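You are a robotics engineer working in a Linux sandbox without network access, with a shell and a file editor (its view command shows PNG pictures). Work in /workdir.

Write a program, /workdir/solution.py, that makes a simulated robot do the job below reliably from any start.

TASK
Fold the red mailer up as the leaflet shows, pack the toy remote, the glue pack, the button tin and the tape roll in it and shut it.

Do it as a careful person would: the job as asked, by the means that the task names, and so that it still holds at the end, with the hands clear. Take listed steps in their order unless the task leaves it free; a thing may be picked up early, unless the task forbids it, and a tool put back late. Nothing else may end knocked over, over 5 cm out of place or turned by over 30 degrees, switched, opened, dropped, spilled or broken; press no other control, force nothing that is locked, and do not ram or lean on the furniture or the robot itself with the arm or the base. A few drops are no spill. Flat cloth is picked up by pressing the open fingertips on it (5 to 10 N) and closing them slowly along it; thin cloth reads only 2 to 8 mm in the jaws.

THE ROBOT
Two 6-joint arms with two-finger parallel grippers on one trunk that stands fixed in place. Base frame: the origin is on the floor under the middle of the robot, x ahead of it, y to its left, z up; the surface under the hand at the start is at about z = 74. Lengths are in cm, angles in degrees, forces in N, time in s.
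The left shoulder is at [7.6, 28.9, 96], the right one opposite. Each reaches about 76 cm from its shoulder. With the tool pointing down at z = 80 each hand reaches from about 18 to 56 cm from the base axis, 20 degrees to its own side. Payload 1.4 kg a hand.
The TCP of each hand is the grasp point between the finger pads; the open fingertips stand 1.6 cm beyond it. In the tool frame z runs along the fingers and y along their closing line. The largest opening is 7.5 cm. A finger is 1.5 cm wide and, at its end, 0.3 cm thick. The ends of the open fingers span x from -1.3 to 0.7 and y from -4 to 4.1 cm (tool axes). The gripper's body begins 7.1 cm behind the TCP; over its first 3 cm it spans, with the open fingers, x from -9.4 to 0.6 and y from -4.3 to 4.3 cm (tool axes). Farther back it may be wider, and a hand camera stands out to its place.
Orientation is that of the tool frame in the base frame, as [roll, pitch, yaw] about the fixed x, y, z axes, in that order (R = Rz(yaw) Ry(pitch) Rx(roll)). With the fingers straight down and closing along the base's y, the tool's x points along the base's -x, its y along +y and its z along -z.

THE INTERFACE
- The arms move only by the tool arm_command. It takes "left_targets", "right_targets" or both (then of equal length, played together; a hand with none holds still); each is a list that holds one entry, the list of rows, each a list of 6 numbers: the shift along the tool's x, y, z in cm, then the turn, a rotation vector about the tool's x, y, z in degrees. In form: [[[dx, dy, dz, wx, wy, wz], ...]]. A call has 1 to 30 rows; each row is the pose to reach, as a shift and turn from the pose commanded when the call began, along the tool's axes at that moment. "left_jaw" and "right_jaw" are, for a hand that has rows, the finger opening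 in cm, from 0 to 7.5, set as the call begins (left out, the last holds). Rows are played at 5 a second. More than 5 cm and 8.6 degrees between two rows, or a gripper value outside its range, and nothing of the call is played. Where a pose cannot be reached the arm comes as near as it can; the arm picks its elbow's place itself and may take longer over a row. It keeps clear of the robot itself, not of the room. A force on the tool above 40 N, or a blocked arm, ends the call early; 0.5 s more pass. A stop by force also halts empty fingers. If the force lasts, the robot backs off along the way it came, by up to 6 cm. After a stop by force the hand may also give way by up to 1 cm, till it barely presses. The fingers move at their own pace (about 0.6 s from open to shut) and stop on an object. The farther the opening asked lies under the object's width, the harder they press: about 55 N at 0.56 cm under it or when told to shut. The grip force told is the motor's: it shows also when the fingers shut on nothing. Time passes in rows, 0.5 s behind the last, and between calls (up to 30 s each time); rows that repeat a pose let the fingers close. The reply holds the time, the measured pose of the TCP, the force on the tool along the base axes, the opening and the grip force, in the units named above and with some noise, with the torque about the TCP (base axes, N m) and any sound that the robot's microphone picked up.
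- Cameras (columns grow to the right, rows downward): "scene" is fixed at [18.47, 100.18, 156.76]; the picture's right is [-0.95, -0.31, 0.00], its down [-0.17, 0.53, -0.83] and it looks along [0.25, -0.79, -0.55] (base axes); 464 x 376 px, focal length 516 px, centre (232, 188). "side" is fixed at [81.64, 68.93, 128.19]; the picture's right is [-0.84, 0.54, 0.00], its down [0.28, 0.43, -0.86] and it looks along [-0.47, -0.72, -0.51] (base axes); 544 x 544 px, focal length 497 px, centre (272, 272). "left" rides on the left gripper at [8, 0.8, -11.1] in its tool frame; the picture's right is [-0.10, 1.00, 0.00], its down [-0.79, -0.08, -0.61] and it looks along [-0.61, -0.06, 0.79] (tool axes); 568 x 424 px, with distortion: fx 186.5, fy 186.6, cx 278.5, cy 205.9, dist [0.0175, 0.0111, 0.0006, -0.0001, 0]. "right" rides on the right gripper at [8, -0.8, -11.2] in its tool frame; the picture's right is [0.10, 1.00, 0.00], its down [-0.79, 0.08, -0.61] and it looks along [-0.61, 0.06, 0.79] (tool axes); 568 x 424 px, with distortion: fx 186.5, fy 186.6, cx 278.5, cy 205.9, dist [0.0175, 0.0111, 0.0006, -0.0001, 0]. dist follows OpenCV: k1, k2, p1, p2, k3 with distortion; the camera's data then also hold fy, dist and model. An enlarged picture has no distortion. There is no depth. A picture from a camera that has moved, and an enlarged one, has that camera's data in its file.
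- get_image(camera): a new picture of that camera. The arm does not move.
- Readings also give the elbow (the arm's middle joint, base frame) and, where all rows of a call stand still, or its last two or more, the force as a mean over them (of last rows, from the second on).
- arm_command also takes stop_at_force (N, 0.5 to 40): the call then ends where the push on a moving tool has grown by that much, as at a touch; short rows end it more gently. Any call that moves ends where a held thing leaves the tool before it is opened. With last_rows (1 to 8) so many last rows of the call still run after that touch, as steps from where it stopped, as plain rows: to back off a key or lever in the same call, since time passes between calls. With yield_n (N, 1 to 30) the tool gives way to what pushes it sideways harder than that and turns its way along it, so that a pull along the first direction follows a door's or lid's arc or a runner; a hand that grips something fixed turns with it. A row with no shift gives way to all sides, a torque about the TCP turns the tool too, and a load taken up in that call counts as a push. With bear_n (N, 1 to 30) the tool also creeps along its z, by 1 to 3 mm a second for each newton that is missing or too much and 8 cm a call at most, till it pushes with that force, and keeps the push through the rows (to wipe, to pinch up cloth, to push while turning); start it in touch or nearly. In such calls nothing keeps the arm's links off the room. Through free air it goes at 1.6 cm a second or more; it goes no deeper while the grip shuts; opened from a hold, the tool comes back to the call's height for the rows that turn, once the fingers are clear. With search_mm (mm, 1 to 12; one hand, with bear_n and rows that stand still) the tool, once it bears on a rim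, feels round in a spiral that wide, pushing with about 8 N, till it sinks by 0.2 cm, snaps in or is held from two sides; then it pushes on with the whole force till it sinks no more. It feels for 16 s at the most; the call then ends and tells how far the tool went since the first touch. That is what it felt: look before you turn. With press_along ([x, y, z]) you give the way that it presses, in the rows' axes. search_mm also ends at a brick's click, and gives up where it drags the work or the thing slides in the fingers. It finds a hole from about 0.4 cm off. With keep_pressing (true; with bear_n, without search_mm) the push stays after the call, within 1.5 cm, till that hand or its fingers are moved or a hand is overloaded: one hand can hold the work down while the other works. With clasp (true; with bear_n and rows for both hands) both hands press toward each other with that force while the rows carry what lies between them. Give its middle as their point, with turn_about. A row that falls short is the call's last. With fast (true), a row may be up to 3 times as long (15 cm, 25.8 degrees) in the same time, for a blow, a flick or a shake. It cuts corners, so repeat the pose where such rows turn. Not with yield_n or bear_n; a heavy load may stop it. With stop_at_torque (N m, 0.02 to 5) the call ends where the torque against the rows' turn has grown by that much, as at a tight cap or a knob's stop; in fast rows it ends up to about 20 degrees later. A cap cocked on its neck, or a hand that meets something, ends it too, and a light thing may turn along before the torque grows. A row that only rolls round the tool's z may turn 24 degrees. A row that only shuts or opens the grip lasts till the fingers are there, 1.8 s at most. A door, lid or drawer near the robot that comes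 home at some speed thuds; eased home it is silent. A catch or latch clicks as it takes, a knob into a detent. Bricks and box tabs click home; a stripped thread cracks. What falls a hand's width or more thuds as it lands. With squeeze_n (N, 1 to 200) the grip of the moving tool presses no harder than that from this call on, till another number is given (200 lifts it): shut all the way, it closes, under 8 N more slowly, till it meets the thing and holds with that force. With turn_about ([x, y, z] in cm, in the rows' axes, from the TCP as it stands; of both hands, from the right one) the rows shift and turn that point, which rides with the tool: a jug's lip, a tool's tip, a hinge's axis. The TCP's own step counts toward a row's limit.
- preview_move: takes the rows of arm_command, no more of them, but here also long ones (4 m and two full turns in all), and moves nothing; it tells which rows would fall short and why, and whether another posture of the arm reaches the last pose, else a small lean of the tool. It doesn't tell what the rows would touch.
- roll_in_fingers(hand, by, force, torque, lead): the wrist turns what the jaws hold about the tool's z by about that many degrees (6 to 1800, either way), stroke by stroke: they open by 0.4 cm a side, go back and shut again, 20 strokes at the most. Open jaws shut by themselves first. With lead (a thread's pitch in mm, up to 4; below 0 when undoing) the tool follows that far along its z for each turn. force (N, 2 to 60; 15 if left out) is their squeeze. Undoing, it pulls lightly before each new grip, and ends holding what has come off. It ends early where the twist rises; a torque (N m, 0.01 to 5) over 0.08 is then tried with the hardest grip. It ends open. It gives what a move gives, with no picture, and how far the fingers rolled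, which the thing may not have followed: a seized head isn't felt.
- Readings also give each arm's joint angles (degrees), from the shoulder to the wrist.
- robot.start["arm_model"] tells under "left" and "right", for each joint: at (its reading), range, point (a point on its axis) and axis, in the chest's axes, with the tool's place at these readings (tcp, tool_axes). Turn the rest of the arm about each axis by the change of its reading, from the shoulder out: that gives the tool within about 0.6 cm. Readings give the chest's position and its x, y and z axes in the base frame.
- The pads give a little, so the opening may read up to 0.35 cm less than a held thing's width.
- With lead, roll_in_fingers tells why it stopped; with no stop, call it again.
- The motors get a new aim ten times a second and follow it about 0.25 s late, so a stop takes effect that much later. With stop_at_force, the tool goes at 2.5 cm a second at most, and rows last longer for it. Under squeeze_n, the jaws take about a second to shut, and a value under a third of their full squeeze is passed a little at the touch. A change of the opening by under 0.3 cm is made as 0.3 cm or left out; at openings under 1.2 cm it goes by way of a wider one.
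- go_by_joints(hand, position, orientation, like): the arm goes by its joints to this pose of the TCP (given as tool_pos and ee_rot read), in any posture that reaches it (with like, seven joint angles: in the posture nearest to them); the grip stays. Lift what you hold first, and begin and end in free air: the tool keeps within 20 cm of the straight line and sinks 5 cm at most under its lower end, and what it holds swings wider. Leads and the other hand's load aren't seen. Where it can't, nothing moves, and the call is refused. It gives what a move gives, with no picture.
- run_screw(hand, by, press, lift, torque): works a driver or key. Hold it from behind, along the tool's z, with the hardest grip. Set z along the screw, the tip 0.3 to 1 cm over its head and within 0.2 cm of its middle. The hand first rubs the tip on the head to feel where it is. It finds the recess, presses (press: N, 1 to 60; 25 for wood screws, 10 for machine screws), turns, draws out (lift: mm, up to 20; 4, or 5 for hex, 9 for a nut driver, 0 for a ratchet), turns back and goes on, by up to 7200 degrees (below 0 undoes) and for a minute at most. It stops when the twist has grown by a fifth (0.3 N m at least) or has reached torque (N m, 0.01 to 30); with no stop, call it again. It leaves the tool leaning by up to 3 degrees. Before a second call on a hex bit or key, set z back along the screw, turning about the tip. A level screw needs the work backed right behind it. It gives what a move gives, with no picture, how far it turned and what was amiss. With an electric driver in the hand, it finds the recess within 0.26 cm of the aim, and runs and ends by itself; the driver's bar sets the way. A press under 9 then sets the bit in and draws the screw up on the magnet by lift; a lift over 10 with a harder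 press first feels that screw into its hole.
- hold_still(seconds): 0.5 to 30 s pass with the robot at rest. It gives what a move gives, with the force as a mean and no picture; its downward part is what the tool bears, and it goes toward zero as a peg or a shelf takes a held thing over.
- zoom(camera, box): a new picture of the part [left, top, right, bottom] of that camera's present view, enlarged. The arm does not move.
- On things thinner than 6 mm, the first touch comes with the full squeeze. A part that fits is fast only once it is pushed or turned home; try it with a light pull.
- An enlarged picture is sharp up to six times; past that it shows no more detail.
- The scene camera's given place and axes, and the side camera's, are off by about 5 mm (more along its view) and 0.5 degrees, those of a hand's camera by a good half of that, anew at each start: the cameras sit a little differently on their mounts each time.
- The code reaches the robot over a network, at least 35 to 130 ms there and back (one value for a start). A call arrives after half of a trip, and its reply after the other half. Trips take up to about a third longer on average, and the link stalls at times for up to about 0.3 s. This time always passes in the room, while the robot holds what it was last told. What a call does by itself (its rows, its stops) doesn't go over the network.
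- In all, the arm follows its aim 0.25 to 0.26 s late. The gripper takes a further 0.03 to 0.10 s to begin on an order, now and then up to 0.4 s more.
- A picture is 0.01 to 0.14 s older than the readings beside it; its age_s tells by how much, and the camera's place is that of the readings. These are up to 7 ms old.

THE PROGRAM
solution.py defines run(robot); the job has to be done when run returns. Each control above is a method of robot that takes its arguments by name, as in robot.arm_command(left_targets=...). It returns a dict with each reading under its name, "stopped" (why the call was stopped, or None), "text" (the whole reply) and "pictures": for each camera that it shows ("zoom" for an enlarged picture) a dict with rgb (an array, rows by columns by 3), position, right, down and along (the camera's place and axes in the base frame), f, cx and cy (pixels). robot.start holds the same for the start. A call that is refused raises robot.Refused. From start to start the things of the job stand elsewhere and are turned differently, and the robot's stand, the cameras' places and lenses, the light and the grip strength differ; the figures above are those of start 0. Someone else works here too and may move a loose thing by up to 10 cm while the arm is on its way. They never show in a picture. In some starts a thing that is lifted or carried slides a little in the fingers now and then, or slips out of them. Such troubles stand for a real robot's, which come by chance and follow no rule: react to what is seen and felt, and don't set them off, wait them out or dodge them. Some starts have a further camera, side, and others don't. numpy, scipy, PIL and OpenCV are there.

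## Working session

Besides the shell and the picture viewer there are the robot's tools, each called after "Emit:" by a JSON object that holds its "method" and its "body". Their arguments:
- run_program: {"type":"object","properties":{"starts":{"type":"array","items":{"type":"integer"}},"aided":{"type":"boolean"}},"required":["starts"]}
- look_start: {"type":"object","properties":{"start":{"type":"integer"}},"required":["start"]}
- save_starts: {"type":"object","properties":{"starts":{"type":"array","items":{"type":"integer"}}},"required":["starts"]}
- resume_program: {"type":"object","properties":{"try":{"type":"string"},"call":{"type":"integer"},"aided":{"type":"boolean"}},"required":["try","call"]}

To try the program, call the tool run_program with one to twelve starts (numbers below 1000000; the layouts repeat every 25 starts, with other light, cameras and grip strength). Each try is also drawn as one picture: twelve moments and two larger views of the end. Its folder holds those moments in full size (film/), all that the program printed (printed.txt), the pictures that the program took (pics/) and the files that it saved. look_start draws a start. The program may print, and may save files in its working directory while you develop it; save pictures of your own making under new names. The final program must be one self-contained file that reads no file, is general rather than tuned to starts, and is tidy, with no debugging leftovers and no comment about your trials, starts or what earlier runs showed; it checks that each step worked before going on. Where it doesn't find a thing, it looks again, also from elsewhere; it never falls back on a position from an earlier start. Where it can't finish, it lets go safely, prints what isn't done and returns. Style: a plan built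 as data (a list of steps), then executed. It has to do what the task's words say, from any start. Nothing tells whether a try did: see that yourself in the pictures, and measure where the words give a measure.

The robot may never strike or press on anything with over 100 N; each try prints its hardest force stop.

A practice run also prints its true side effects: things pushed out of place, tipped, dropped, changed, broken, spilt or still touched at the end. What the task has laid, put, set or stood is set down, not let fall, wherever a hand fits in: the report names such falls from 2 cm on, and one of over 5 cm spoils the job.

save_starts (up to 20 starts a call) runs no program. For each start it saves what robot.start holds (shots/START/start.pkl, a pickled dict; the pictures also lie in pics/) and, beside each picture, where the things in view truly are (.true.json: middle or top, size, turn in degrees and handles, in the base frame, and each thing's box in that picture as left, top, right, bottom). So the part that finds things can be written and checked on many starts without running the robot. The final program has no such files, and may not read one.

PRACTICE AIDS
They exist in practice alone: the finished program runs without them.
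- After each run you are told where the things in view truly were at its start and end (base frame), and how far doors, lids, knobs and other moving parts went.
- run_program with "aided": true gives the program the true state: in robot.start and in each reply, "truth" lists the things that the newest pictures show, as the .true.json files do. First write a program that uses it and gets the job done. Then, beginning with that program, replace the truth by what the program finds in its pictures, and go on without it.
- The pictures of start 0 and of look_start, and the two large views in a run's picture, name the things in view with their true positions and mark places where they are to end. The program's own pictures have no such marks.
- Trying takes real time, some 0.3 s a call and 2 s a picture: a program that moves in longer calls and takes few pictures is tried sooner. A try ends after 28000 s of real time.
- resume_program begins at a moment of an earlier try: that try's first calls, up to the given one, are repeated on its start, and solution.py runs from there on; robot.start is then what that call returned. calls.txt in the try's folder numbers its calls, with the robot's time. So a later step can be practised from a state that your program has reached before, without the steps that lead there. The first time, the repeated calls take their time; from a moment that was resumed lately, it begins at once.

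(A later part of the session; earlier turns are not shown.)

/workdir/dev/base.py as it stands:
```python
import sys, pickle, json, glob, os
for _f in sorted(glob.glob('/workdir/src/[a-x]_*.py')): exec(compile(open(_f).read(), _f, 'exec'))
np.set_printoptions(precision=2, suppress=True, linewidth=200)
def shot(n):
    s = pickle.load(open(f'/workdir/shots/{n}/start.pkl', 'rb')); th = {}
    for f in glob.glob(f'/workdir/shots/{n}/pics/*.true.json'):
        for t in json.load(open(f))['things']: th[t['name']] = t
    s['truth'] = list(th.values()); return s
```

```bash
cd /workdir; cat dev/dbg.py; cat dev/ops.py
```

```text
import pickle, os
from PIL import Image
np.set_printoptions(precision=2, suppress=True, linewidth=200)
def campose(c): return pose(c['position'], squared([c['right'], c['down'], c['along']]))
def proj(c, T, P):
    q = at(inv(T), P); return np.stack([c['cx'] + c['f'] * q[..., 0] / q[..., 2], c['cy'] + c['f'] * q[..., 1] / q[..., 2]], -1)
TNAME = {'front wall': 'front', 'back wall': 'back', 'lid': 'lid', 'tuck flap': 'tuck'}
for _s in SIDES:
    for _a, _b in (('front ear', 'front ear'), ('back ear', 'back ear'), ('outer wall', 'outer'), ('wall top', 'top'), ('inner wall', 'inner'), ('lid wing', 'wing')): TNAME[_s + ' ' + _a] = _s + ' ' + _b
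SHORT = lambda n: ''.join(w[0] for w in n.split()).upper() if ' ' in n else n
class Dev(Rig):
    slips = 0
    def __init__(s, robot, start=None):
        s.robot = robot; st = start or robot.start
        s.arms = {side: Arm(st, side) for side in SIDES}; s.calls = 0; s.log = []; s.ang = {}; s.states = {}
        s.fixed = {k: {a: b for a, b in c.items() if a != 'rgb'} for k, c in st['pictures'].items() if k in ('scene', 'side')}
    def call(s, name, **kw):
        r = Rig.call(s, name, **kw); s.calls += 1
        if 'left_tool_pos' in r:
            for line in r['text'].split('\n'):
                key = line.split(':')[0]
                if not (key.startswith(('left_', 'right_', 'chest')) or key == 't' or 'joints allow' in key or 'stops so far' in key or not key): print('  !! call', s.calls, line[:170])
            if 'out of reach' in r['text']: raise SystemError('short row')
            s.log.append({k: dict(told=a.told.copy(), q=a.q, F=a.force, m=a.moment, head=a.heading.copy()) for k, a in s.arms.items()})
        return r
    def row(s, arm, goal, push):
        T = Rig.row(s, arm, goal, push)
        if arm.margin < 0: print('  IK', arm.side, 'margin %.0f' % arm.margin, arm.planned.round(0))
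        return T
    def go(s, left=None, right=None, left_jaw=None, right_jaw=None, **kw):
        return s.move({k: v for k, v in (('left', left), ('right', right)) if v is not None}, {k: v for k, v in (('left', left_jaw), ('right', right_jaw)) if v is not None}, **kw)
    def snap(s, name, p=(0, 0, 4), size=50, cam='side', M=None):
        p = at(s.M, p); c = s.fixed[cam]; T = campose(c); u, v = proj(c, T, p); h = size * c['f'] / at(inv(T), p)[2] / 2
        W, H = 2 * c['cx'], 2 * c['cy']
        r = s.call('zoom', camera=cam, box=[int(max(0, u - h)), int(max(0, v - h * H / W)), int(min(W, u + h)), int(min(H, v + h * H / W))])
        Image.fromarray(r['pictures']['zoom']['rgb']).save('s%03d_%s.png' % (s.calls, name)); s.tell(r, name); return r
    def tell(s, r, name=''):
        if 'DRY' in globals(): s.ang = {k: (83 if name in ('free', 'grasp') else 20) if k == 'front' else 45 for k in PANELS}
        t = r.get('truth') or []; m = [x for x in t if x['name'] == 'red mailer']; s.things = {x['name']: x for x in t}
        seen = {TNAME[x['name'][11:]]: x['now'] for x in t if 'now' in x}; s.ang.update(seen)
        if m: s.seenM = on_table(*m[0]['centre'][:2], m[0]['yaw'])
        print('  [%d %s]' % (s.calls, name), ' '.join('%s=%.0f' % (SHORT(k), seen[k]) for k in PANELS if abs(seen.get(k, 0)) >= 0.5), *[(*x['centre'], x['yaw'], x['tilt']) for x in m])
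    def sync(s): s.M = s.seenM
    def where(s, *sides, tip=TIP):
        for k in sides:
            a = s.arms[k]; M = s.M
            print('   %s tip' % k[0], at(inv(M) @ a.now(), tip), 'goal', at(inv(M) @ a.goal, tip), 'P', (M[:3, :3].T @ a.pressing()).round(1), 'w', a.width, 'lag', (a.inverse(a.told)[0] - a.q).round(1), 'F', (M[:3, :3].T @ a.force).round(1))
    def T(s, p, z, x, tip=TIP, push=None):
        R = aim(z, x); T = s.M @ pose(np.array(p, float) - R @ np.array(tip), R)
        return T if push is None else (T, s.M[:3, :3] @ np.array(push, float))
    def mark(s, name):
        s.wait(0.5); robot = s.robot; s.robot = None; pickle.dump({**s.__dict__, "arms": {k: a.__dict__ for k, a in s.arms.items()}}, open("state_%s.pkl" % name, "wb")); s.robot = robot; print('== mark', name, 'call', s.calls)
def begin(robot):
    G = Dev(robot); G.tell(robot.start); G.sync()
    for k, a in G.arms.items():
        a.errors = pickle.load(open('/workdir/runs/006_start9/x_%s.pkl' % k, 'rb')); a.goal = a.now()
    return G
def resume(robot, path):
    G = Dev.__new__(Dev); G.__dict__.update(pickle.load(open(path, 'rb'))); G.robot = robot
    for k, d in list(G.arms.items()): G.arms[k] = Arm.__new__(Arm); G.arms[k].__dict__.update({'contact': TIP, 'play': 2 * PLAY, **d})
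    for a in G.arms.values(): a.push = np.r_[a.push, 0, 0, 0][:6]
    return G
def hand(M, side, point, spin=0, tilt=0, pitch=0, tip=TIP, push=None, moment=(0, 0, 0)):
    """Written for the right hand, mirrored for the left."""
    m = np.array([1 if side == 'right' else -1, 1, 1])
    Q = rot(X, pitch) @ rot(Y, tilt) @ rot(Z, spin)
    R = aim(Q @ -Z * m, Q @ -Y * m)
    T = M @ pose(np.array(point, float) * m - R @ (np.array(tip, float) * (1, m[0], 1)), R)
    return T if push is None else (T, np.r_[M[:3, :3] @ (np.array(push, float) * m), M[:3, :3] @ (np.array(moment, float) * m * m[0])])
def peek(G, cam, name, p, size=12):
    a = G.arms[cam]; s = 1 if cam == 'left' else -1
    C = a.now() @ pose([8, 0.8 * s, -11.15], squared([[-0.1 * s, 1, 0], [-0.79, -0.08 * s, -0.61], [-0.61, -0.06 * s, 0.79]]))
    q = at(inv(C) @ G.M, p); u, v = 278.5 + 186.5 * q[0] / q[2], 206 + 186.5 * q[1] / q[2]; h = size * 186.5 / q[2] / 2
    r = G.call('zoom', camera=cam, box=[int(max(0, u - h)), int(max(0, v - h * .75)), int(min(568, u + h)), int(min(424, v + h * .75))])
    Image.fromarray(r['pictures']['zoom']['rgb']).save('s%03d_%s.png' % (G.calls, name)); G.tell(r, name); return r
OTHER = dict(left='right', right='left')
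def H(G, *a, **k): return hand(G.M, *a, **k)
def park(G, side, z=14): return H(G, side, (24, -2, z), 0, 15, 10)
def drag(G, x, y, yaw):
    for k in SIDES: G.arms[k].contact = TIP
    for i in range(3):
        A, B = G.M, on_table(x, y, yaw); print('   drag', gap(A, B))
        if gap(A, B)[0] < 1.2 and gap(A, B)[1] < 3: break
        P = lambda M, k, z, f=0: hand(M, k, (8.5, 0, z), 0, 12, 8, push=(0, 0, -f))
        G.move({k: P(A, k, 4) for k in SIDES}, {k: 0 for k in SIDES}); G.move({k: [P(A, k, 0.3), P(A, k, 0.3, 7)] for k in SIDES}, step=1)
        d = lambda k: 0.3 * 7 * unit(at(B, (8.5 * G.arms[k].sign, 0, 0)) - at(A, (8.5 * G.arms[k].sign, 0, 0)))
        Q = lambda M, k: (P(M, k, 0.3)[0], np.r_[d(k) - 7 * Z, 0, 0, 0])
        G.move({k: [Q(A, k), Q(B, k), P(B, k, 0.3, 7), P(B, k, 0.3), P(B, k, 4)] for k in SIDES}, step=1); G.snap('drag'); G.sync()
I4 = np.eye(4)
def spot(panel, point, **ang):
    ang = {k.replace('_', ' ') if k in ('front', 'back', 'lid', 'tuck') else 'right ' + k.replace('_', ' '): v for k, v in ang.items()}
    T = panel_poses(I4, ang)[panel if panel in MIDDLE_PANELS else 'right ' + panel]
    return T if point is None else at(T, point)
def attach(G, side, panel, point, z, x, tip=TIP, push=(0, 0, 0), moment=(0, 0, 0), **ang):
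    P = spot(panel, None, **ang); m = np.array([1 if side == 'right' else -1, 1, 1])
    R = aim(P[:3, :3] @ z * m, P[:3, :3] @ x * m)
    return G.M @ pose(at(P, point) * m - R @ (np.array(tip, float) * (1, m[0], 1)), R), np.r_[G.M[:3, :3] @ (np.array(push, float) * m), G.M[:3, :3] @ (np.array(moment, float) * m * m[0])]

def seer(G, side, p, size=30, *more):
    def see(n): G.snap(n, (G.arms[side].sign * p[0], *p[1:]), size=size); G.where(side, tip=G.arms[side].contact); G.where(*more)
    return see
def need(ok, what):
    if not ok and 'DRY' not in globals(): raise SystemError(what)
def HOLD(G, side, z=0.3, f=0, su=0, sv=0):
    G.arms[side].contact = TIP; return H(G, side, (-1, -3.5, z), 0, 38, -8, push=(-su, -sv, -f))
def nip_ear(G, side, top=32, N=4.5, w=4.5, v=-7.4):
    o = OTHER[side]; a = G.arms[side]; see = seer(G, side, (12, -7, 2), 24); edge, r = 15.35, 4.85
    a.contact = np.array((0, -a.sign * w / 2, 1.6)); hold = lambda s=0: HOLD(G, o, 0.3, 20, s)
    P = lambda u, z, fu=0, fz=0: H(G, side, (u, v, z), 0, 15, -3, (0, -w / 2, 1.6), (-fu, 0, -fz))
    A = lambda e, k=1: P(edge - r + r * cos(e), r * sin(e), k * N * cos(e), k * N * sin(e) * 0.5)
    G.move({o: [HOLD(G, o, 9), HOLD(G, o, 1.5)], side: [P(edge + 1.5, 8), P(edge + 1.2, 1)]}, {o: 0, side: w}); G.move({o: [HOLD(G, o), hold()]}, step=1)
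    for i in range(4):
        G.move({side: [P(edge + 0.85, 0), P(edge + 0.75, 0, 0, 1.5), P(edge, 0, 2, 1.5), P(edge, 0, N, 1.5), P(edge, 0, N, 1)], o: [hold(), hold(), hold(), hold(N / 2)]}, step=0.4, hold=1); G.where(side, tip=a.contact)
        G.move({side: [A(e) for e in (1, 2.5, 5, 9, 14, 20, 26, top)]}, hold=1); see('lift')
        held = a.pressing() @ G.M[:3, 0] * -a.sign > N / 2
        G.move({side: [A(top * 0.7), A(top * 0.4, 0.7), A(top * 0.4, 0), P(edge + 1.5, 1)] if held else [A(top, 0), P(edge + 1.5, 3), P(edge + 1.2, 1)], o: [hold(N / 2), hold(2), hold()]}, step=0.8); see('down')
        if held: break
        N = 3.5
def WALL(G, side, w, r=3.2, f=0, m=0, up=0, su=0, sv=0):
    u, t = G.__dict__.get('grip', {}).get(side, (5.5, 44))
    G.arms[side].contact = np.array((0.6, 0, 1.6))
    return H(G, side, (u, -5.4 - r * cos(w), 0.15 + r * sin(w) + up), 90, t, 90 - w, (0.6, 0, 1.6), (-su, sv, -f), (-m, 0, 0))
def bend(w): return min(0.55 * w + 5, 1.1 * w)
def raise_front(G, side, top=35, g=0):
    o = OTHER[side]; a = G.arms[side]; see = seer(G, side, (7, -6, 3), 30); a.contact = TIP
    def E(w=0, e=50, k=1):
        F = k * bend(w) / 2.8 / 2
        return attach(G, side, 'front ear', (12.7, -8.2, 0.15), (-cos(g), sin(g), 0), -Y, push=(0, F * sin(w), F * cos(w)), moment=(-k * bend(w) / 2, 0, 0), front=w, front_ear=e)
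    S = lambda u, z, fu=0, fz=0: H(G, side, (u, -8.2, z), 0, 36, -5, (0, -1.3, 1.6), (-fu, 0, -fz))
    G.move({side: [S(16.6, 1.5), S(16.2, 0.2), S(15.6, 0.2, 1, 1), S(14.9, 0.2, 1, 1)]}, {side: 2.6}, step=0.4)
    G.move({side: [S(14.2, 0.7), E()]}, step=0.6); see('under')
    G.move({side: [E()]}, {side: 0}, hold=4); see('pinch'); need(a.width > 0.1, 'no ear')
    G.move({side: [E(w, 50 + w / 2.2) for w in np.linspace(0, top, 7)]}, hold=3); see('raised')
    G.move({side: [E(25, 55, 0.5), E(15, 45, 0), E(15, 35, 0)]}); T = E(15, 35, 0)[0]
    G.move({side: [T, T, T @ pose([0, 0, -4])]}, {side: 2.6}); see('free')
def take_front(G, side, p=30, t=44):
    o = OTHER[side]; a = G.arms[side]; see = seer(G, side, (3, -6, 3), 36)
    def S(v, z, w, fv=0, fz=0, u=5.5, x=0.6):
        a.contact = np.array((x, a.sign * w / 2, 1.6)); return H(G, side, (u, v, z), 90, t, p, (x, w / 2, 1.6), (0, fv, fz))
    edge = lambda e: np.array([-5.4 - 5.75 * cos(e), 5.75 * sin(e)]); ft = lambda e: 0.75 * bend(e) / 5.75
    hold = lambda s=0: HOLD(G, o, 0.3, 20, 0, s)
    G.move({side: [S(-10.5, 8, 4, u=12), S(-11.5, 6, 4), S(-12.2, 3, 4)]}, {side: 4})
    for w in (4, 2.8):
        e0 = G.ang['front']; d = min(2.55, (edge(e0)[1] - 0.5) / cos(p)); lead = d * np.array([sin(p), -cos(p)]); print('   overlap', d)
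        L = lambda e, k=1: S(*(edge(e) + lead), w, k * ft(e) * sin(e), k * ft(e) * cos(e))
        G.move({side: [S(-12.2, 2.2, w), S(-11.9, 0.5, w), L(e0, 0)]}, {side: w}, step=0.7); see('under')
        G.move({side: [L(e) for e in np.linspace(e0 + 8, 90 - p, 5)], o: [hold(3)]}, step=0.6, hold=3); see('up')
        if w == 4: G.move({side: [L(45, 0.6), L(30, 0.2), L(24, 0), S(-12.2, 2.2, w)], o: [hold()]}, step=0.7); see('down')
    r = 5.75 - d; w0 = 90 - p
    G.move({side: [WALL(G, side, w0, r, 3, 35)]}, {side: 0}, step=0.6, hold=3); see('grasp'); need(a.width > 0.1, 'no wall')
    G.move({o: [HOLD(G, o), HOLD(G, o, 11), park(G, o)], side: [WALL(G, side, w0, r, 8, 35)]}); see('alone')
    return r
def overbend(G, side, r):
    a = G.arms[side]; see = seer(G, side, (0, -6, 3), 36)
    top = max(w for w in range(110, 143) if a.solve(WALL(G, side, w)[0])[2] > 4); print('top', top)
    for ww in ((70, 90), (110, 125), (top,)):
        G.move({side: [WALL(G, side, w, r, 12, bend(w) + 12 * r * cos(w)) for w in ww]}); see('w%d' % ww[-1])
    G.wait(10)
    G.move({side: [WALL(G, side, w, r, 8, max(0, 1.3 * (w - 84))) for w in (125, 105, 85)]}); see('back')
    G.move({side: [WALL(G, side, 85, r)]}, {side: 2.5}, hold=2); see('open'); G.sync()
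    G.move({side: [WALL(G, side, 85)]}, hold=1); G.move({side: [WALL(G, side, 85)]}, {side: 0}, hold=3); G.move({side: [WALL(G, side, 88, f=8)]}); see('hold')
def front_ear(G, side, top=157, w=88):
    a = G.arms[side]; a.contact = TIP; see = seer(G, side, (10, -4, 3), 30, OTHER[side])
    E = lambda e, s=2.3, m=0: attach(G, side, 'front ear', (14.3, -5.4 - s, 0.15), (0.2, 1, 0), -X, moment=(0, 0, m), front=w, front_ear=e)
    G.move({side: [E(12, 11)]}, {side: 4.5})
    G.move({side: [E(12)]}, step=2); G.move({side: [E(12)]}, {side: 0}, hold=3); see('grasp')
    G.move({side: [E(e, m=e / 18) for e in np.linspace(12, top, 9)]}, turn=8, hold=5); see('folded')
    G.move({side: [E(e) for e in np.linspace(top, 88, 5)]}, turn=8); G.move({side: [E(88), E(88), E(88, 11)]}, {side: 3.5}); see('free')
def back_ear(G, side, top=163):
    o = OTHER[side]; a = G.arms[side]; a.contact = TIP; see = seer(G, side, (10, 6, 3), 30, o)
    def A(e, r=3.4):
        f = min(e, 150) / 60
        return H(G, side, spot('back ear', (10.5 + r, 7.4, -0.3), back_ear=e), 0, np.interp(e, (15, 120), (40, 5)), 0, push=(-f * sin(e), 0, f * cos(e)))
    G.move({side: [H(G, side, (17.5, 7.4, 11), 0, 30, 0), H(G, side, (17.5, 7.4, 2), 0, 40, 0)], o: [WALL(G, o, 86), WALL(G, o, 84, up=3)]}, {side: 0}); see('lifted')
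    G.move({side: [H(G, side, (16.8, 7.4, 0.7), 0, 40, 0), A(15)]}, step=0.8); see('under')
    G.move({o: [WALL(G, o, 84), WALL(G, o, 92, f=10, m=15)]}, step=1); see('down')
    G.move({side: [A(e) for e in np.linspace(15, top, 11)]}, step=1, turn=4, hold=5); see('folded')
    G.move({side: [A(140), A(115), A(90), A(75), A(75, 9)]}, step=1.5); see('free')


def hold_front(G, side, w=85):
    G.grip = {**G.__dict__.get('grip', {}), side: (7, 38)}; see = seer(G, side, (3, -5, 3), 30)
    G.move({side: [WALL(G, side, w, up=9), WALL(G, side, w, up=4)]}, {side: 3}); G.move({side: [WALL(G, side, w)]}, step=1.5)
    G.move({side: [WALL(G, side, w)]}, {side: 0}, hold=3); see('hold'); need(G.arms[side].width > 0.1, 'no wall')
def drop_front(G, side, w=85):
    G.move({side: [WALL(G, side, w)]}); G.move({side: [WALL(G, side, w)] * 2 + [WALL(G, side, w, up=5), WALL(G, side, w, up=9)]}, {side: 3})
def STRIP(G, side, u, z, t, fu=0, fz=0):
    G.arms[side].contact = TIP; return H(G, side, (u, -0.5, z), 0, t, np.interp(u, (14, 19), (33, 0)), push=(fu, 0, -fz))
def prelift(G, side):
    o = OTHER[side]; see = seer(G, side, (15, 0, 3), 30, o); P = lambda *x: STRIP(G, side, *x)
    G.move({side: [P(24.5, 11, 40), P(24.5, 2, 40)], o: [WALL(G, o, 86), WALL(G, o, 84, up=4)]}, {side: 0})
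    G.move({side: [P(23.5, 1.2, 40), P(21.3, 1.1, 40)]}, step=0.8)
    G.move({o: [WALL(G, o, 84), WALL(G, o, 90, f=12, m=10)]}, step=1)
    G.move({side: [P(20.3, 3, 40, -0.3, -1), P(19, 4.6, 40, -0.6, -1)]}, step=0.8, hold=2); see('bent')
    G.move({side: [P(20.5, 2.5, 40), P(21.5, 1.3, 40), P(24.5, 1.8, 40), P(25, 9, 35)]}, step=1.2); see('free')
def BACK(G, side, w, p, f=0, m=0, su=0, out=0, h=2.7, s=2.5):
    G.arms[side].contact = TIP; point = (10.5, 5.4 + h * cos(w) - s * sin(w) - out * sin(p), 0.15 + h * sin(w) + s * cos(w) + out * cos(p))
    return H(G, side, point, 0, 0, p, push=(-su, 0, -f), moment=(m + f * (point[1] - 5.4), 0, 0))
def back_stage(G, side, w, end, p):
    o = OTHER[side]; a = G.arms[side]; see = seer(G, side, (5, 5, 5), 40, o)
    G.move({side: [BACK(G, side, w, p + 14, out=9), BACK(G, side, w, p + 4, out=4)]}, {side: 3})
    G.move({side: [BACK(G, side, w, p)]}, step=1.5); G.move({side: [BACK(G, side, w, p)]}, {side: 0}, hold=3); see('pinch'); need(a.width > 0.1, 'no ear')
def back_turn(G, side, w, end, p):
    see = seer(G, side, (5, 5, 5), 40, OTHER[side])
    G.move({side: [BACK(G, side, x, p + x - w, 8 + x / 22, 0.6 * bend(x)) for x in np.linspace(w, end, 8)]}, hold=3); see('up')
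def close_side(G, side, hold, w=4.0, low=1.0):
    o = OTHER[side]; a = G.arms[side]; see = seer(G, side, (10, 0, 4), 26); P = lambda *x: STRIP(G, side, *x)
    G.move({side: [P(25, 9, 35), P(24.5, 2, 40), P(23.5, 1.1, 40), P(21.3, 1.1, 40)], o: [hold(0)]}, {side: 0}, step=2)
    G.move({side: [P(*x) for x in [(19.5, 3.8, 40, -0.5, -1), (16.6, 6.5, 35, -1.3, -0.9), (13.6, 7.8, 22, -1.5, -0.5), (11.2, 8.4, 8, -1.5)]], o: [hold(1)]}, step=0.8, turn=5)
    G.move({side: [P(11.0, 8.4, 4, -1.5)]}, {side: w}, hold=2)
    G.move({side: [P(*x) for x in [(10.1, 7.6, 0, -1.5, 1.5), (9.75, 6.4, 0, -1.5, 3), (9.75, 4.5, 0, 0.5, 3), (9.75, 2.2, 0, 1.5, 2.5), (9.75, low, 0, 2, 1.5)]]}, step=0.7, turn=5, hold=2); see('roll')
    for f in (10, 25, 200):
        G.move({side: [P(10.45, low, 0)], o: [hold(0)]}, {side: 0}, step=0.25, hold=5, squeeze_n=f); see('pinch%d' % f)
        if a.width < 1.15: break
    G.move({side: [P(10.45, low, 0)]}, {side: 3}, hold=2, squeeze_n=200); see('loose')
    G.move({side: [P(10.45, 8, 0)]}, step=2)
def seat(G, side):
    see = seer(G, side, (10, 0, 4), 18); P = lambda *x: STRIP(G, side, *x)
    G.move({side: [P(10.35, 8.5, 0)]}, {side: 0}, hold=2)
    G.move({side: [P(10.35, 6.2, 0), P(10.35, 6.15, 0, 0, 7)]}, step=0.7, hold=3); see('seat')
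    G.move({side: [P(10.35, 6.2, 0), P(10.35, 9, 0)]}, step=1); see('seated')
# ---- packing, wings, tuck
def grip_pose(c, az, lean, roll=0, z=75.7):
    d = np.array([cos(az), sin(az), 0]); R = rot(d, roll) @ aim(d * sin(lean) - Z * cos(lean), -d); return pose(np.array([c[0], c[1], z]) - R @ TIP, R)
def WING(G, side, e, F=0, lid=0, r=3.4, h=4.1):
    G.arms[side].contact = TIP; P = spot('wing', None, back=90, lid=lid, wing=e)
    t, p = np.interp(e, (0, 70, 90, 130, 170), (35, 35, 30, 15, 5)), np.interp(e, (0, 20, 45, 90, 130, 170), (0, 5, 22, 52, 58, 62))
    return H(G, side, at(P, (9.65 + r, 11.2 + h, -0.45)), 0, t, p, push=F * P[:3, 2])
def TUCK(G, side, e, lid=0, F=0, m=0, out=0, r=2.6, u=5.5, t=45):
    G.arms[side].contact = TIP; P = spot('tuck', None, back=90, lid=lid, tuck=e)
    return H(G, side, at(P, (u + out * sin(t), 21.67 + r + out * cos(t), 0.15)), 90, t, lid + e, push=(0, F, 0), moment=(m, 0, 0))
def CORNER(G, side, lid, e, r=3.0, t=35, u=2, pitch=None, up=0, fz=0):
    """Front fingertip on the tuck, back fingertip on the lid; also the opening."""
    a, b = spot('tuck', (u, 21.67 + r, 0), back=90, lid=lid, tuck=e), spot('lid', (u, 21.67 - r, 0), back=90, lid=lid)
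    w = np.linalg.norm(a - b); p = lid - (180 - e) / 2 if pitch is None else pitch; G.arms[side].contact = np.array((0.6, 0, 1.6))
    return H(G, side, a + Z * up, 90, t, p, (0.6, w / 2, 1.6), push=(0, 0, -fz)), w
ITEMS = {'toy remote': ('left', (14, 4, 1.8), (0, 2.55)), 'tape roll': ('left', (4.1, 4.1, 1.9), (5.95, -2.1)), 'glue pack': ('right', (5.8, 2.6, 2), (0, -2.1)), 'button tin': ('right', (3.9, 3.9, 2), (6, -2.1))}
def body_room(T):
    P = at(T, [(10, 1.9, -13.4), (10, -1.9, -13.4), (10, 1.9, -10.6), (10, -1.9, -10.6), (-4.4, 0, -19.7)])
    return min(np.maximum(P[:, 0] - 16.8, P[:, 2] - 86.3).min(), (np.hypot(P[:, 0] - 6, abs(P[:, 1]) - 30) - 5.5).min())
def choose_grip(G, name, c, yaw):
    side, size, _ = ITEMS[name]; a = G.arms[side]; rad = math.degrees(math.atan2(c[1] + 30 * a.sign, c[0] - 6)); out = []
    ways = [(rad + d, False) for d in range(-60, 61, 15)] if size[0] == size[1] else [(yaw + d, d % 180 == 0) for d in range(0, 360, 180 if size[0] > 7 else 90)]
    for az, across in ways:
        for lean in range(0 if size[0] > 7 else 21, 50, 3):
            for roll in (0, -7, 7, -14, 14):
                T = grip_pose(c, az, lean, roll, c[2] - size[2] / 2 + 0.75)
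                if all(a.inverse(U)[1] > 5 and body_room(U) > 1 for U in (T, T @ pose([0, 0, -5]), pose([0, 0, 3]) @ T)): out.append((lean + 3 * abs(roll) + abs(wrap(az - rad)) / 10 + 8 * across, az, lean, roll, across))
    return min(out)[1:]
def pack(G, name):
    side, size, target = ITEMS[name]; a = G.arms[side]; a.contact = TIP; x = G.things[name]; c = np.array(x['centre'])
    az, lean, roll, across = choose_grip(G, name, c, x['yaw']); print('   grip', name, az, lean, roll, across)
    long, w = (size[0], size[1]) if across else (size[1], size[0]); T = grip_pose(c, az, lean, roll, c[2] - size[2] / 2 + 0.75)
    U = T @ pose([0, 0, -5]); G.move({side: [pose([0, 0, 5]) @ U, U]}, {side: min(7.5, w + 2.5)}); G.move({side: [T]}, step=1.2, hold=1)
    G.move({side: [T]}, {side: 0}, hold=5, squeeze_n=10); G.where(side); need(a.width > w - 0.7, 'no item'); held = a.width
    Ri = rot(Y, lean).T @ np.diag([-1., 1, -1]); Ri = grip_pose(c, 0, lean)[:3, :3].T
    foot = TIP + Ri @ (0, 0, -0.75); rim = foot + np.array([(i * long / 2, j * w / 2, 0) for i in (-1, 1) for j in (-1, 1)]) @ Ri.T * (0.8 if size[0] == size[1] else 1)
    way = (90, lean, 22 if size[0] > 7 else 0) if across else (0, -8 if target[0] else 0, 21); v = target[1] + (0.5 if across and size[0] < 7 else 0)
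    P = H(G, side, (target[0], v, 0.3), *way, tip=foot * (1, a.sign, 1)); P[2, 3] += TABLE + 0.3 - at(P, rim)[:, 2].min(); print('   place tip', at(inv(G.M) @ P, TIP))
    up = lambda T, z: pose([0, 0, z]) @ T; A = P @ pose([0, 0, -8.5])
    G.move({side: [up(T, 3), blend(up(T, 8), pose(-4 * G.M[:3, 1]) @ A, 0.4), pose(-2 * G.M[:3, 1]) @ A, A]}); G.where(side); need(a.width > held - 0.5, 'lost')
    G.move({side: [P @ pose([0, 0, -1.5]), P, (P, np.r_[0, 0, -1.5, 0, 0, 0])]}, step=1, hold=1); G.snap('set', (0, 0, 3), 26); G.where(side)
    G.move({side: [P]}, {side: max(held, w) + 0.7}, hold=3, squeeze_n=200); G.move({side: [P @ pose([0, 0, -2]), A, park(G, side)]}, step=1.5); G.snap('packed', (0, 0, 3), 26); G.sync()
    r = peek(G, side, 'in', (0, 0, 1), 26); print('   ', [(n, at(inv(G.M), t['centre']).round(1), t['yaw'], t['tilt']) for n, t in G.things.items() if n in ITEMS])
def fold_wing(G, side, top=172):
    o = OTHER[side]; see = seer(G, side, (7, 3, 9), 30)
    def A(e, k=1):
        F = k * min(1 + e / 60, 3.3); return WING(G, side, e, F, 5 * F * cos(e))
    T = WING(G, side, -22)[0]
    G.move({side: [pose(at(G.M, (5 * G.arms[side].sign, -8, 3)) - G.M[:3, 3]) @ T, pose(at(G.M, (4 * G.arms[side].sign, 0, 2)) - G.M[:3, 3]) @ T, T]}, {side: 0})
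    for leg in ((0, 15, 30, 45), (60, 75, 90), (105, 120, 135), (150, 160, top)): G.move({side: [A(e) for e in leg]}, step=0.8, turn=5, hold=1); see('w%d' % leg[-1])
    G.wait(5); see('held')
    G.move({side: [A(150, 0.7), A(125, 0.4), A(100, 0), A(80, 0), H(G, side, (16, -2, 12), 0, 30, 35)]}, step=1.2); see('free')
def crease_tuck(G, side, top=100):
    a = G.arms[side]; o = OTHER[side]; see = seer(G, side, (3, 0, 13), 34, OTHER[side])
    G.move({side: [pose(at(G.M, (4 * a.sign, -8, 0)) - G.M[:3, 3]) @ TUCK(G, side, 0, out=6)[0], TUCK(G, side, 0, out=6)]}, {side: 4.5}); G.move({side: [TUCK(G, side, 0)]}, step=1.5); see('at')
    G.move({side: [TUCK(G, side, 0)]}, {side: 0}, hold=3); see('pinch'); need(a.width > 0.1, 'no tuck')
    def A(e, M, lid):
        F = (M - 0.6 * lid) / 10.47; P = spot('tuck', None, back=90, lid=lid, tuck=e); f = F * np.array([0, cos(lid), sin(lid)])
        T = TUCK(G, side, e, lid)[0]; m = M + 2.6 * F * cos(e)
        return T, np.r_[G.M[:3, :3] @ f, G.M[:3, 0] * m]
    for leg in (((10, 0), (25, 0), (40, -3), (55, -8)), ((70, -14), (85, -20), (top, 73 - top))):
        G.move({side: [A(e, min(0.6 * e, 5 + 0.2 * e), l) for e, l in leg], o: [WALL(G, o, 89, f=16, m=8, sv=-leg[-1][0] / 45)]}, turn=6, hold=2); see('t%d' % leg[-1][0])
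    G.wait(4)
    G.move({side: [A(80, 14, -18), A(62, 5, -10), A(52, 0, -6)], o: [WALL(G, o, 89, f=10, m=8)]}); see('back'); G.move({side: [A(52, 0, -6)] * 2 + [TUCK(G, side, 52, -6, out=6)]}, {side: 4}); see('free')
```

```bash
cd /workdir; ls runs/058_start9 runs/058_start9/film | head -60; cat runs/058_start9/printed.txt | cut -c1-220 | head -40; cat dev/dry.py; cat dev/q.py; cat dev/model.py
```

```text
runs/058_start9:
calls.txt
film
film.png
pics
printed.txt
s209_set.png
s212_packed.png
s213_in.png
solution.py

runs/058_start9/film:
00_282s.png
01_298s.png
02_298s.png
03_314s.png
04_314s.png
05_332s.png
06_332s.png
07_351s.png
08_351s.png
09_372s.png
10_372s.png
11_373s.png
   grip toy remote -5 0 0 True
   l tip [-33.55  10.87   1.46] goal [-33.58  10.87   1.55] P [0.  0.1 0.9] w 4.0 lag [-0.   1.2 -0.9  0.6  0.6 -0.2] F [-0.6 -4.8  0.9]
   place tip [0.   2.27 1.74]
   l tip [-0.22 -1.05  9.38] goal [ 0.   -0.92  9.63] P [-0.  -0.7  1.9] w 3.96 lag [-0.3  1.4 -1.6  1.1 -0.5 -0.4] F [-5.4 -3.8 -0.6]
  [209 set] lid=2 LBE=90 LW=-1 RFE=90 RBE=90 RO=90 RT=81 RI=98 RW=-1 (27.0, -14.6, 74.1, -64.0, 0)
   l tip [-0.12  2.04  1.31] goal [0.   2.27 1.74] P [ 0.  -0.2  0.1] w 3.96 lag [-0.4  1.3 -0.6 -0.5 -0.8 -0.5] F [-1.5 -2.4  2.4]
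  [212 packed] back=91 lid=2 RFE=90 RBE=90 RO=90 RT=81 RI=98 RW=-1 (27.0, -14.6, 74.1, -64.0, 0)
  [213 in] back=91 lid=2 RFE=90 RBE=90 RO=90 RT=81 RI=98 RW=-1 (27.0, -14.6, 74.1, -64.0, 0)
    [('toy remote', array([-9.1, 19.2,  0.9]), -84.0, 0), ('glue pack', array([31. ,  9.6,  1.8]), -130.0, 0), ('button tin', array([21.7,  3.7,  1.8]), -122.0, 0), ('tape roll', array([-44.3,  28.7,   1.7]), 83.0, 0)]
   grip glue pack -40 21 0 False
   r tip [31.03  9.72  1.63] goal [30.94  9.61  1.55] P [ 0.2  0.2 -0.5] w 5.65 lag [-0.3  0.7 -0.6  0.5  0.2  0.3] F [-3.8 -3.3  0.8]
   place tip [ 0.   -2.1   1.05]
  !! call 217 right hand out of reach, approached as far as the arm can: row 14 (row 14: the arm would meet the robot's body; short by 2.9 cm and 5.0 degrees)
Traceback (most recent call last):
  File "solution.py", line 658, in run
    G.things = dict(things); pack(G, n)
                             ~~~~^^^^^^
  File "solution.py", line 629, in pack
    G.move({side: [up(T, 3), blend(up(T, 8), pose(-4 * G.M[:3, 1]) @ A, 0.4), pose(-2 * G.M[:3, 1]) @ A, A]}); G.where(side); need(a.width > held - 0.5, 'lost')
    ~~~~~~^^^^^^^^^^^^^^^^^^^^^^^^^^^^^^^^^^^^^^^^^^^^^^^^^^^^^^^^^^^^^^^^^^^^^^^^^^^^^^^^^^^^^^^^^^^^^^^^^^^
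  File "solution.py", line 329, in move
    return self.play({side: self.arms[side].orders(aims + aims[-1:] * hold) for side, aims in rows.items()}, options)
           ~~~~~~~~~^^^^^^^^^^^^^^^^^^^^^^^^^^^^^^^^^^^^^^^^^^^^^^^^^^^^^^^^^^^^^^^^^^^^^^^^^^^^^^^^^^^^^^^^^^^^^^^^^
  File "solution.py", line 354, in play
    reply = self.call('arm_command', **arguments)
  File "solution.py", line 391, in call
    if 'out of reach' in r['text']: raise SystemError('short row')
                                    ^^^^^^^^^^^^^^^^^^^^^^^^^^^^^^
SystemError: short row
exec(open('/workdir/dev/base.py').read()); exec(open('/workdir/dev/model.py').read())
class Fake:
    class Refused(Exception): pass
    def __init__(s, n):
        s.start = shot(n); s.K = {k: Linkage(s.start, k) for k in SIDES}; s.G = None
        s.T = {k: read_pose(s.start, k) for k in s.K}; s.jaw = {k: 7.5 for k in s.K}; s.t = 0; s.n = 0
    def reply(s):
        r = dict(stopped=None, text='t: 0', t=s.t, pictures={}, truth=[])
        for k in s.K:
            q = s.K[k].inverse(s.T[k])[0]; F = s.K[k].forward(q)[0]; r[k + '_tool_pos'] = F[:3, 3]; r[k + '_ee_rot'] = Rotation.from_matrix(F[:3, :3]).as_euler('xyz', degrees=True)
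            r[k + '_joint angles'] = np.insert(q, 2, 0); r[k + '_force'] = [0, 0, 0]; r[k + '_moment'] = [0, 0, 0]; r[k + '_gripper_width'] = s.jaw[k]; r[k + '_finger_force'] = 0
        return r
    def arm_command(s, **kw):
        s.n += 1; T0 = dict(s.T); N = max(len(kw[k + '_targets'][0]) for k in s.K if k + '_targets' in kw); worst = (9,); body = (9,)
        for i in range(N):
            for k in s.K:
                if k + '_targets' in kw: s.T[k] = T0[k] @ nudge(kw[k + '_targets'][0][i]); s.jaw[k] = kw.get(k + '_jaw', s.jaw[k])
            if i % 3 == 0 or i == N - 1:
                S = {k: parts(s.K[k], s.T[k], s.jaw[k])[0] for k in s.K}; LK = ('motor', 'j4', 'fore', 'upper')
                C = {k: [np.vstack([P[::1 if l else 3] for n, P in S[k].items() if (n in LK) == l]) for l in (False, True)] for k in S}
                for l1 in (0, 1):
                    tree = cKDTree(C['left'][l1])
                    for l2 in (0, 1): worst = min(worst, (tree.query(C['right'][l2], distance_upper_bound=9)[0].min() - (0, 0.7, 1.7)[l1 + l2], i, ('hands', 'hand-link', 'links')[l1 + l2]))
                for k in S:
                    P = np.vstack([S[k][n] for n in S[k] if n not in ('upper', 'fore')])
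                    body = min(body, (np.maximum(P[:, 0] - 16.5, P[:, 2] - 85.8).min(), k, i), (np.maximum(np.hypot(S[k]['cam'][:, 0] - 6, abs(S[k]['cam'][:, 1]) - 30) - 5.5, S[k]['cam'][:, 2] - 100).min(), k, i))
        if body[0] < 0.7: print('  BODY call', s.n, '%.1f %s row %d' % body)
        if worst[0] < float(os.environ.get("GAP", 2)): print('  ARMS call', s.n, 'gap %.1f row %d %s' % worst)
        return s.reply()
    def hold_still(s, **kw): s.n += 1; return s.reply()
    def zoom(s, **kw): s.n += 1; return dict(pictures={'zoom': {'rgb': np.zeros((8, 8, 3), np.uint8)}}, truth=[])
    def get_image(s, camera): s.n += 1; return dict(pictures={camera: s.start['pictures'][camera]}, truth=[])
if __name__ == '__main__':
    os.makedirs('/tmp/dry', exist_ok=True); os.chdir('/tmp/dry')
    g = {'DRY': True}; exec(open('/workdir/solution.py').read(), g); F = Fake(int(sys.argv[1]))
    old = g['resume']; moved = len(sys.argv) > 2
    def res(robot, path):
        G = old(robot, path); F.n = G.calls
        for k, a in G.arms.items(): F.T[k] = a.told.copy(); F.jaw[k] = a.jaw
        if moved: G.M = on_table(*map(float, sys.argv[2:5]))
        return G
    if len(sys.argv) > 2: g['Dev'].sync = lambda s: setattr(s, 'M', on_table(*map(float, sys.argv[2:5])) if s.calls else s.seenM)
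    row = g['Dev'].row; low = {}
    def checked(s, arm, goal, push):
        pp = parts(F.K[arm.side], goal, arm.jaw)[0]; tip = at(goal, TIP)
        for n, P in pp.items():
            z = P[(P - tip) @ goal[:3, 2] < -3][:, 2]
            if len(z) and z.min() < TABLE + 1 and low.get((F.n, n), 99) > z.min() + 0.5: low[F.n, n] = z.min(); print('  TABLE call', F.n + 1, arm.side, n, '%.1f' % (z.min() - TABLE))
        return row(s, arm, goal, push)
    g['Dev'].row = checked
    g['resume'] = res; g['run'](F)
exec(open('/workdir/dev/base.py').read()); exec(open('/workdir/dev/model.py').read())
_d=open('/workdir/dev/dbg.py').read(); exec(_d[_d.index('def hand('):_d.index('def peek(')])
_o=open('/workdir/dev/ops.py').read(); I4=np.eye(4); exec(_o[_o.index('def spot('):_o.index('def attach(')])
KS={k:Linkage(shot(9),k) for k in SIDES}
import itertools
def cloud(k,T,jaw):
    pp,q,m=parts(KS[k],T,jaw); return np.vstack([P[::2] for P in pp.values()]),m
def armgap(A,B): return min(cKDTree(a).query(b,distance_upper_bound=12)[0].min() for a in A for b in B)
AR={k:Arm(shot(9),k) for k in SIDES}; LK=('motor','j4','fore','upper')
def told(k,goal,contact=TIP):
    a=AR[k]; a.contact=np.array(contact,float); T,push=goal if isinstance(goal,tuple) else (goal,FREE)
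    q,tq,m=a.solve(T,push); return a.forward(q+GIVE*tq)[0]
def clouds(k,T,jaw):
    pp,q,m=parts(KS[k],T,jaw); return [np.vstack([P[::1 if l else 3] for n,P in pp.items() if (n in LK)==l]) for l in (False,True)],m
def room(A,B): return min(cKDTree(a[l1]).query(b[l2],distance_upper_bound=12)[0].min()-(0,.7,1.7)[l1+l2] for a in A for b in B for l1 in (0,1) for l2 in (0,1))
# dev only: clearance model and viewer
from scipy.spatial import cKDTree
from PIL import Image
def _box(x0,x1,y0,y1,z0,z1,s=0.8):
    g=[np.linspace(a,b,max(2,int(abs(b-a)/s)+1)) for a,b in ((x0,x1),(y0,y1),(z0,z1))]
    P=np.stack(np.meshgrid(*g,indexing='ij'),-1); m=np.ones(P.shape[:3],bool); m[1:-1,1:-1,1:-1]=False; return P[m]
def _cyl(a,b,r,s=1.2):
    a,b=np.array(a,float),np.array(b,float); d=unit(b-a); e=unit(np.cross(d,[.3,.5,.81])); f=np.cross(d,e)
    t=np.linspace(0,1,max(2,int(np.linalg.norm(b-a)/s)+1)); an=np.linspace(0,2*np.pi,max(6,int(6.28*r/s)),endpoint=False)
    ring=np.outer(np.cos(an),e)+np.outer(np.sin(an),f)
    return np.vstack([(a+np.outer(t,b-a))[:,None]+r*ring[None]][0].reshape(-1,3).tolist()+[*(a+r*.5*ring),*(b+r*.5*ring),a,b])
_F=[]
for t in np.arange(0,7.31,0.3):
    xl=np.interp(t,[0,0.4,3.7,5.2,6.1,7.3],[-0.7,-1.1,-4.0,-6.2,-9.3,-9.3]); xr=np.interp(t,[0,7.3],[0.6,1.0]); th=np.interp(t,[0,2,3,5,6,7.3],[0.27,0.55,0.8,1.6,2.2,2.3])
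    for x in np.linspace(xl,xr,max(3,int((xr-xl)/0.4)+1)): _F+=[(x,0,1.6-t),(x,th,1.6-t)]
_F=np.array(_F); _B=_box(-9.2,0.8,-4.4,4.4,-5.8,-8.2); _W=np.vstack([_cyl((-4.4,0,-8),(-4.4,0,-19.7),2.9),_box(-9.3,-7,-1.4,1.4,-8,-10.8)])
_C=np.vstack([_box(7.3,10,-1.9,1.9,-10.6,-13.4),_cyl((-1.5,0,-12.8),(7.5,0,-12),0.5)])
def parts(K,T,jaw):
    q,m=K.inverse(T); F,p,a=K.forward(q); W=at(F,K.wrist); o=-a[4]*np.sign(a[4]@(W-p[4]))
    return {'f+':at(F,_F+[0,jaw/2,0]),'f-':at(F,_F*[1,-1,1]-[0,jaw/2,0]),'body':at(F,_B),'wrist':at(F,_W),'cam':at(F,_C),
      'motor':_cyl(W+3*o,W+8.8*o,3.0),'j4':_cyl(p[3]-3.5*a[3],p[3]+3.5*a[3],3.2),'fore':_cyl(p[3],p[2],3.6,1.6),'upper':_cyl(p[1],p[2],4.2,2.5)},q,m
def panel_dist(P,poses):
    out={}
    for n,T in poses.items():
        q=at(inv(T),P); o=PANELS[n][3]; lo,hi=o.min(0),o.max(0)
        near=(np.abs(q[:,2]-.15)<3)&(q[:,0]>lo[0]-3)&(q[:,0]<hi[0]+3)&(q[:,1]>lo[1]-3)&(q[:,1]<hi[1]+3)
        if not near.any(): continue
        q=q[near]; h=cv2.convexHull(o.astype(np.float32))[:,0].astype(float); e=np.roll(h,-1,0)-h; nn=np.stack([e[:,1],-e[:,0]],1)/np.linalg.norm(e,axis=1)[:,None]
        d=np.maximum(0,((q[:,None,:2]-h[None])*nn[None]).sum(-1).max(1)); out[n]=float(np.hypot(d,np.maximum(0,np.abs(q[:,2]-.15)-.15)).min())
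    return out
def clear(KS,hands,M,ang,lim=1.0):
    S={k:parts(KS[k],*v) for k,v in hands.items()}; poses=panel_poses(M,ang); msg=[]
    for k,(pp,q,m) in S.items():
        if m<4: msg.append('%s LIMIT %.0f %s'%(k[0],m,q.round(0)))
        for n,P in pp.items():
            if n in('upper','elbow'): continue
            if n[0]!='f' or n=='fore':
                if P[:,2].min()<TABLE+1.2: msg.append('%s.%s/table %.1f'%(k[0],n,P[:,2].min()-TABLE))
            for pn,d in panel_dist(P,poses).items():
                if d<lim: msg.append('%s.%s/%s %.1f'%(k[0],n,pn.replace('right ','R').replace('left ','L'),d))
    if len(S)==2:
        best=min((cKDTree(P).query(Q)[0].min(),a,b) for a,P in S['left'][0].items() for b,Q in S['right'][0].items())
        if best[0]<5: msg.append('ARMS %.1f %s-%s'%best)
    return msg,S
def draw(S,M,ang,view,size=330,scale=6.,mid=(0,0,9)):
    az,el=view; d=M[:3,:3]@np.array([sin(az)*cos(el),-cos(az)*cos(el),sin(el)]); r=M[:3,:3]@np.array([cos(az),sin(az),0]); u=np.cross(d,r); c=at(M,mid)
    px=lambda P: (np.stack([(P-c)@r,-(P-c)@u],1)*scale+size/2).astype(np.int32)
    im=np.full((size,size,3),255,np.uint8); items=[]
    for n,T in panel_poses(M,ang).items():
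        P=at(T,np.c_[PANELS[n][3],np.full(len(PANELS[n][3]),.15)]); items.append(((P.mean(0)-c)@d-(30 if n=='floor' and el>5 else 0),px(P),(230,90,90)))
    for k,(pp,q,m) in S.items():
        for n,P in pp.items(): items.append(((P.mean(0)-c)@d,cv2.convexHull(px(P))[:,0],(90,170,90) if k=='left' else (90,120,220)))
    for _,P,col in sorted(items,key=lambda t:t[0]):
        o=im.copy(); cv2.fillPoly(o,[P],col); im=cv2.addWeighted(o,.55,im,.45,0); cv2.polylines(im,[P],True,(0,0,0),1,cv2.LINE_AA)
    return im
def sheet(cases,KS,M,views=((0,0),(90,0),(0,89)),out='/tmp/a.png',cols=2,**kw):
    ims=[]
    for name,hands,ang in cases:
        msg,S=clear(KS,hands,M,ang); print(name,'|',' ; '.join(msg),'|',*[s[1].round(0) for s in S.values()])
        im=np.hstack([draw(S,M,ang,v,**kw) for v in views]); cv2.putText(im,name,(4,14),0,.5,(0,0,0),1); ims.append(im)
    while len(ims)%cols: ims.append(ims[0]*0)
    Image.fromarray(np.vstack([np.hstack(ims[i:i+cols]) for i in range(0,len(ims),cols)])).save(out)
```

View /workdir/runs/058_start9/film.png

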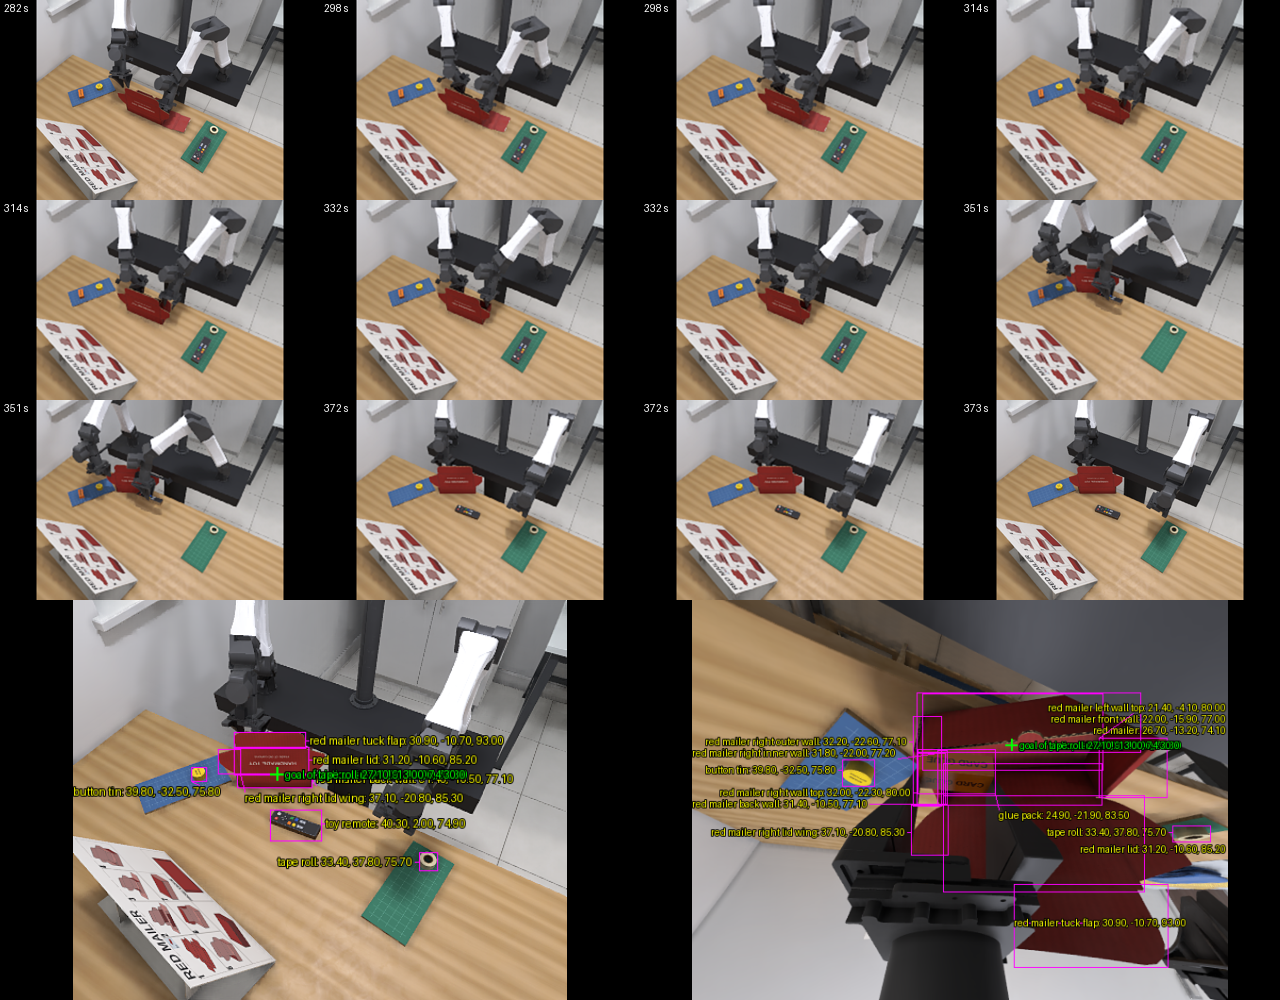

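```bash
cd /workdir; tail -22 runs/058_start9/calls.txt | cut -c1-200; cat dev/base.py
```

```text
196 331.6 s arm_command
197 331.6 s zoom
198 333.0 s arm_command
199 335.2 s arm_command
200 339.0 s arm_command
201 339.0 s zoom
202 339.2 s zoom
203 340.4 s hold_still
204 343.0 s arm_command
205 345.2 s arm_command
206 347.0 s arm_command
207 351.4 s arm_command
208 354.1 s arm_command
209 354.2 s zoom
210 355.7 s arm_command
211 361.5 s arm_command
212 361.6 s zoom
213 361.8 s zoom
214 365.2 s arm_command
215 367.4 s arm_command
216 369.1 s arm_command
217 372.5 s arm_command
import sys, pickle, json, glob, os
for _f in sorted(glob.glob('/workdir/src/[a-x]_*.py')): exec(compile(open(_f).read(), _f, 'exec'))
np.set_printoptions(precision=2, suppress=True, linewidth=200)
def shot(n):
    s = pickle.load(open(f'/workdir/shots/{n}/start.pkl', 'rb')); th = {}
    for f in glob.glob(f'/workdir/shots/{n}/pics/*.true.json'):
        for t in json.load(open(f))['things']: th[t['name']] = t
    s['truth'] = list(th.values()); return s
```

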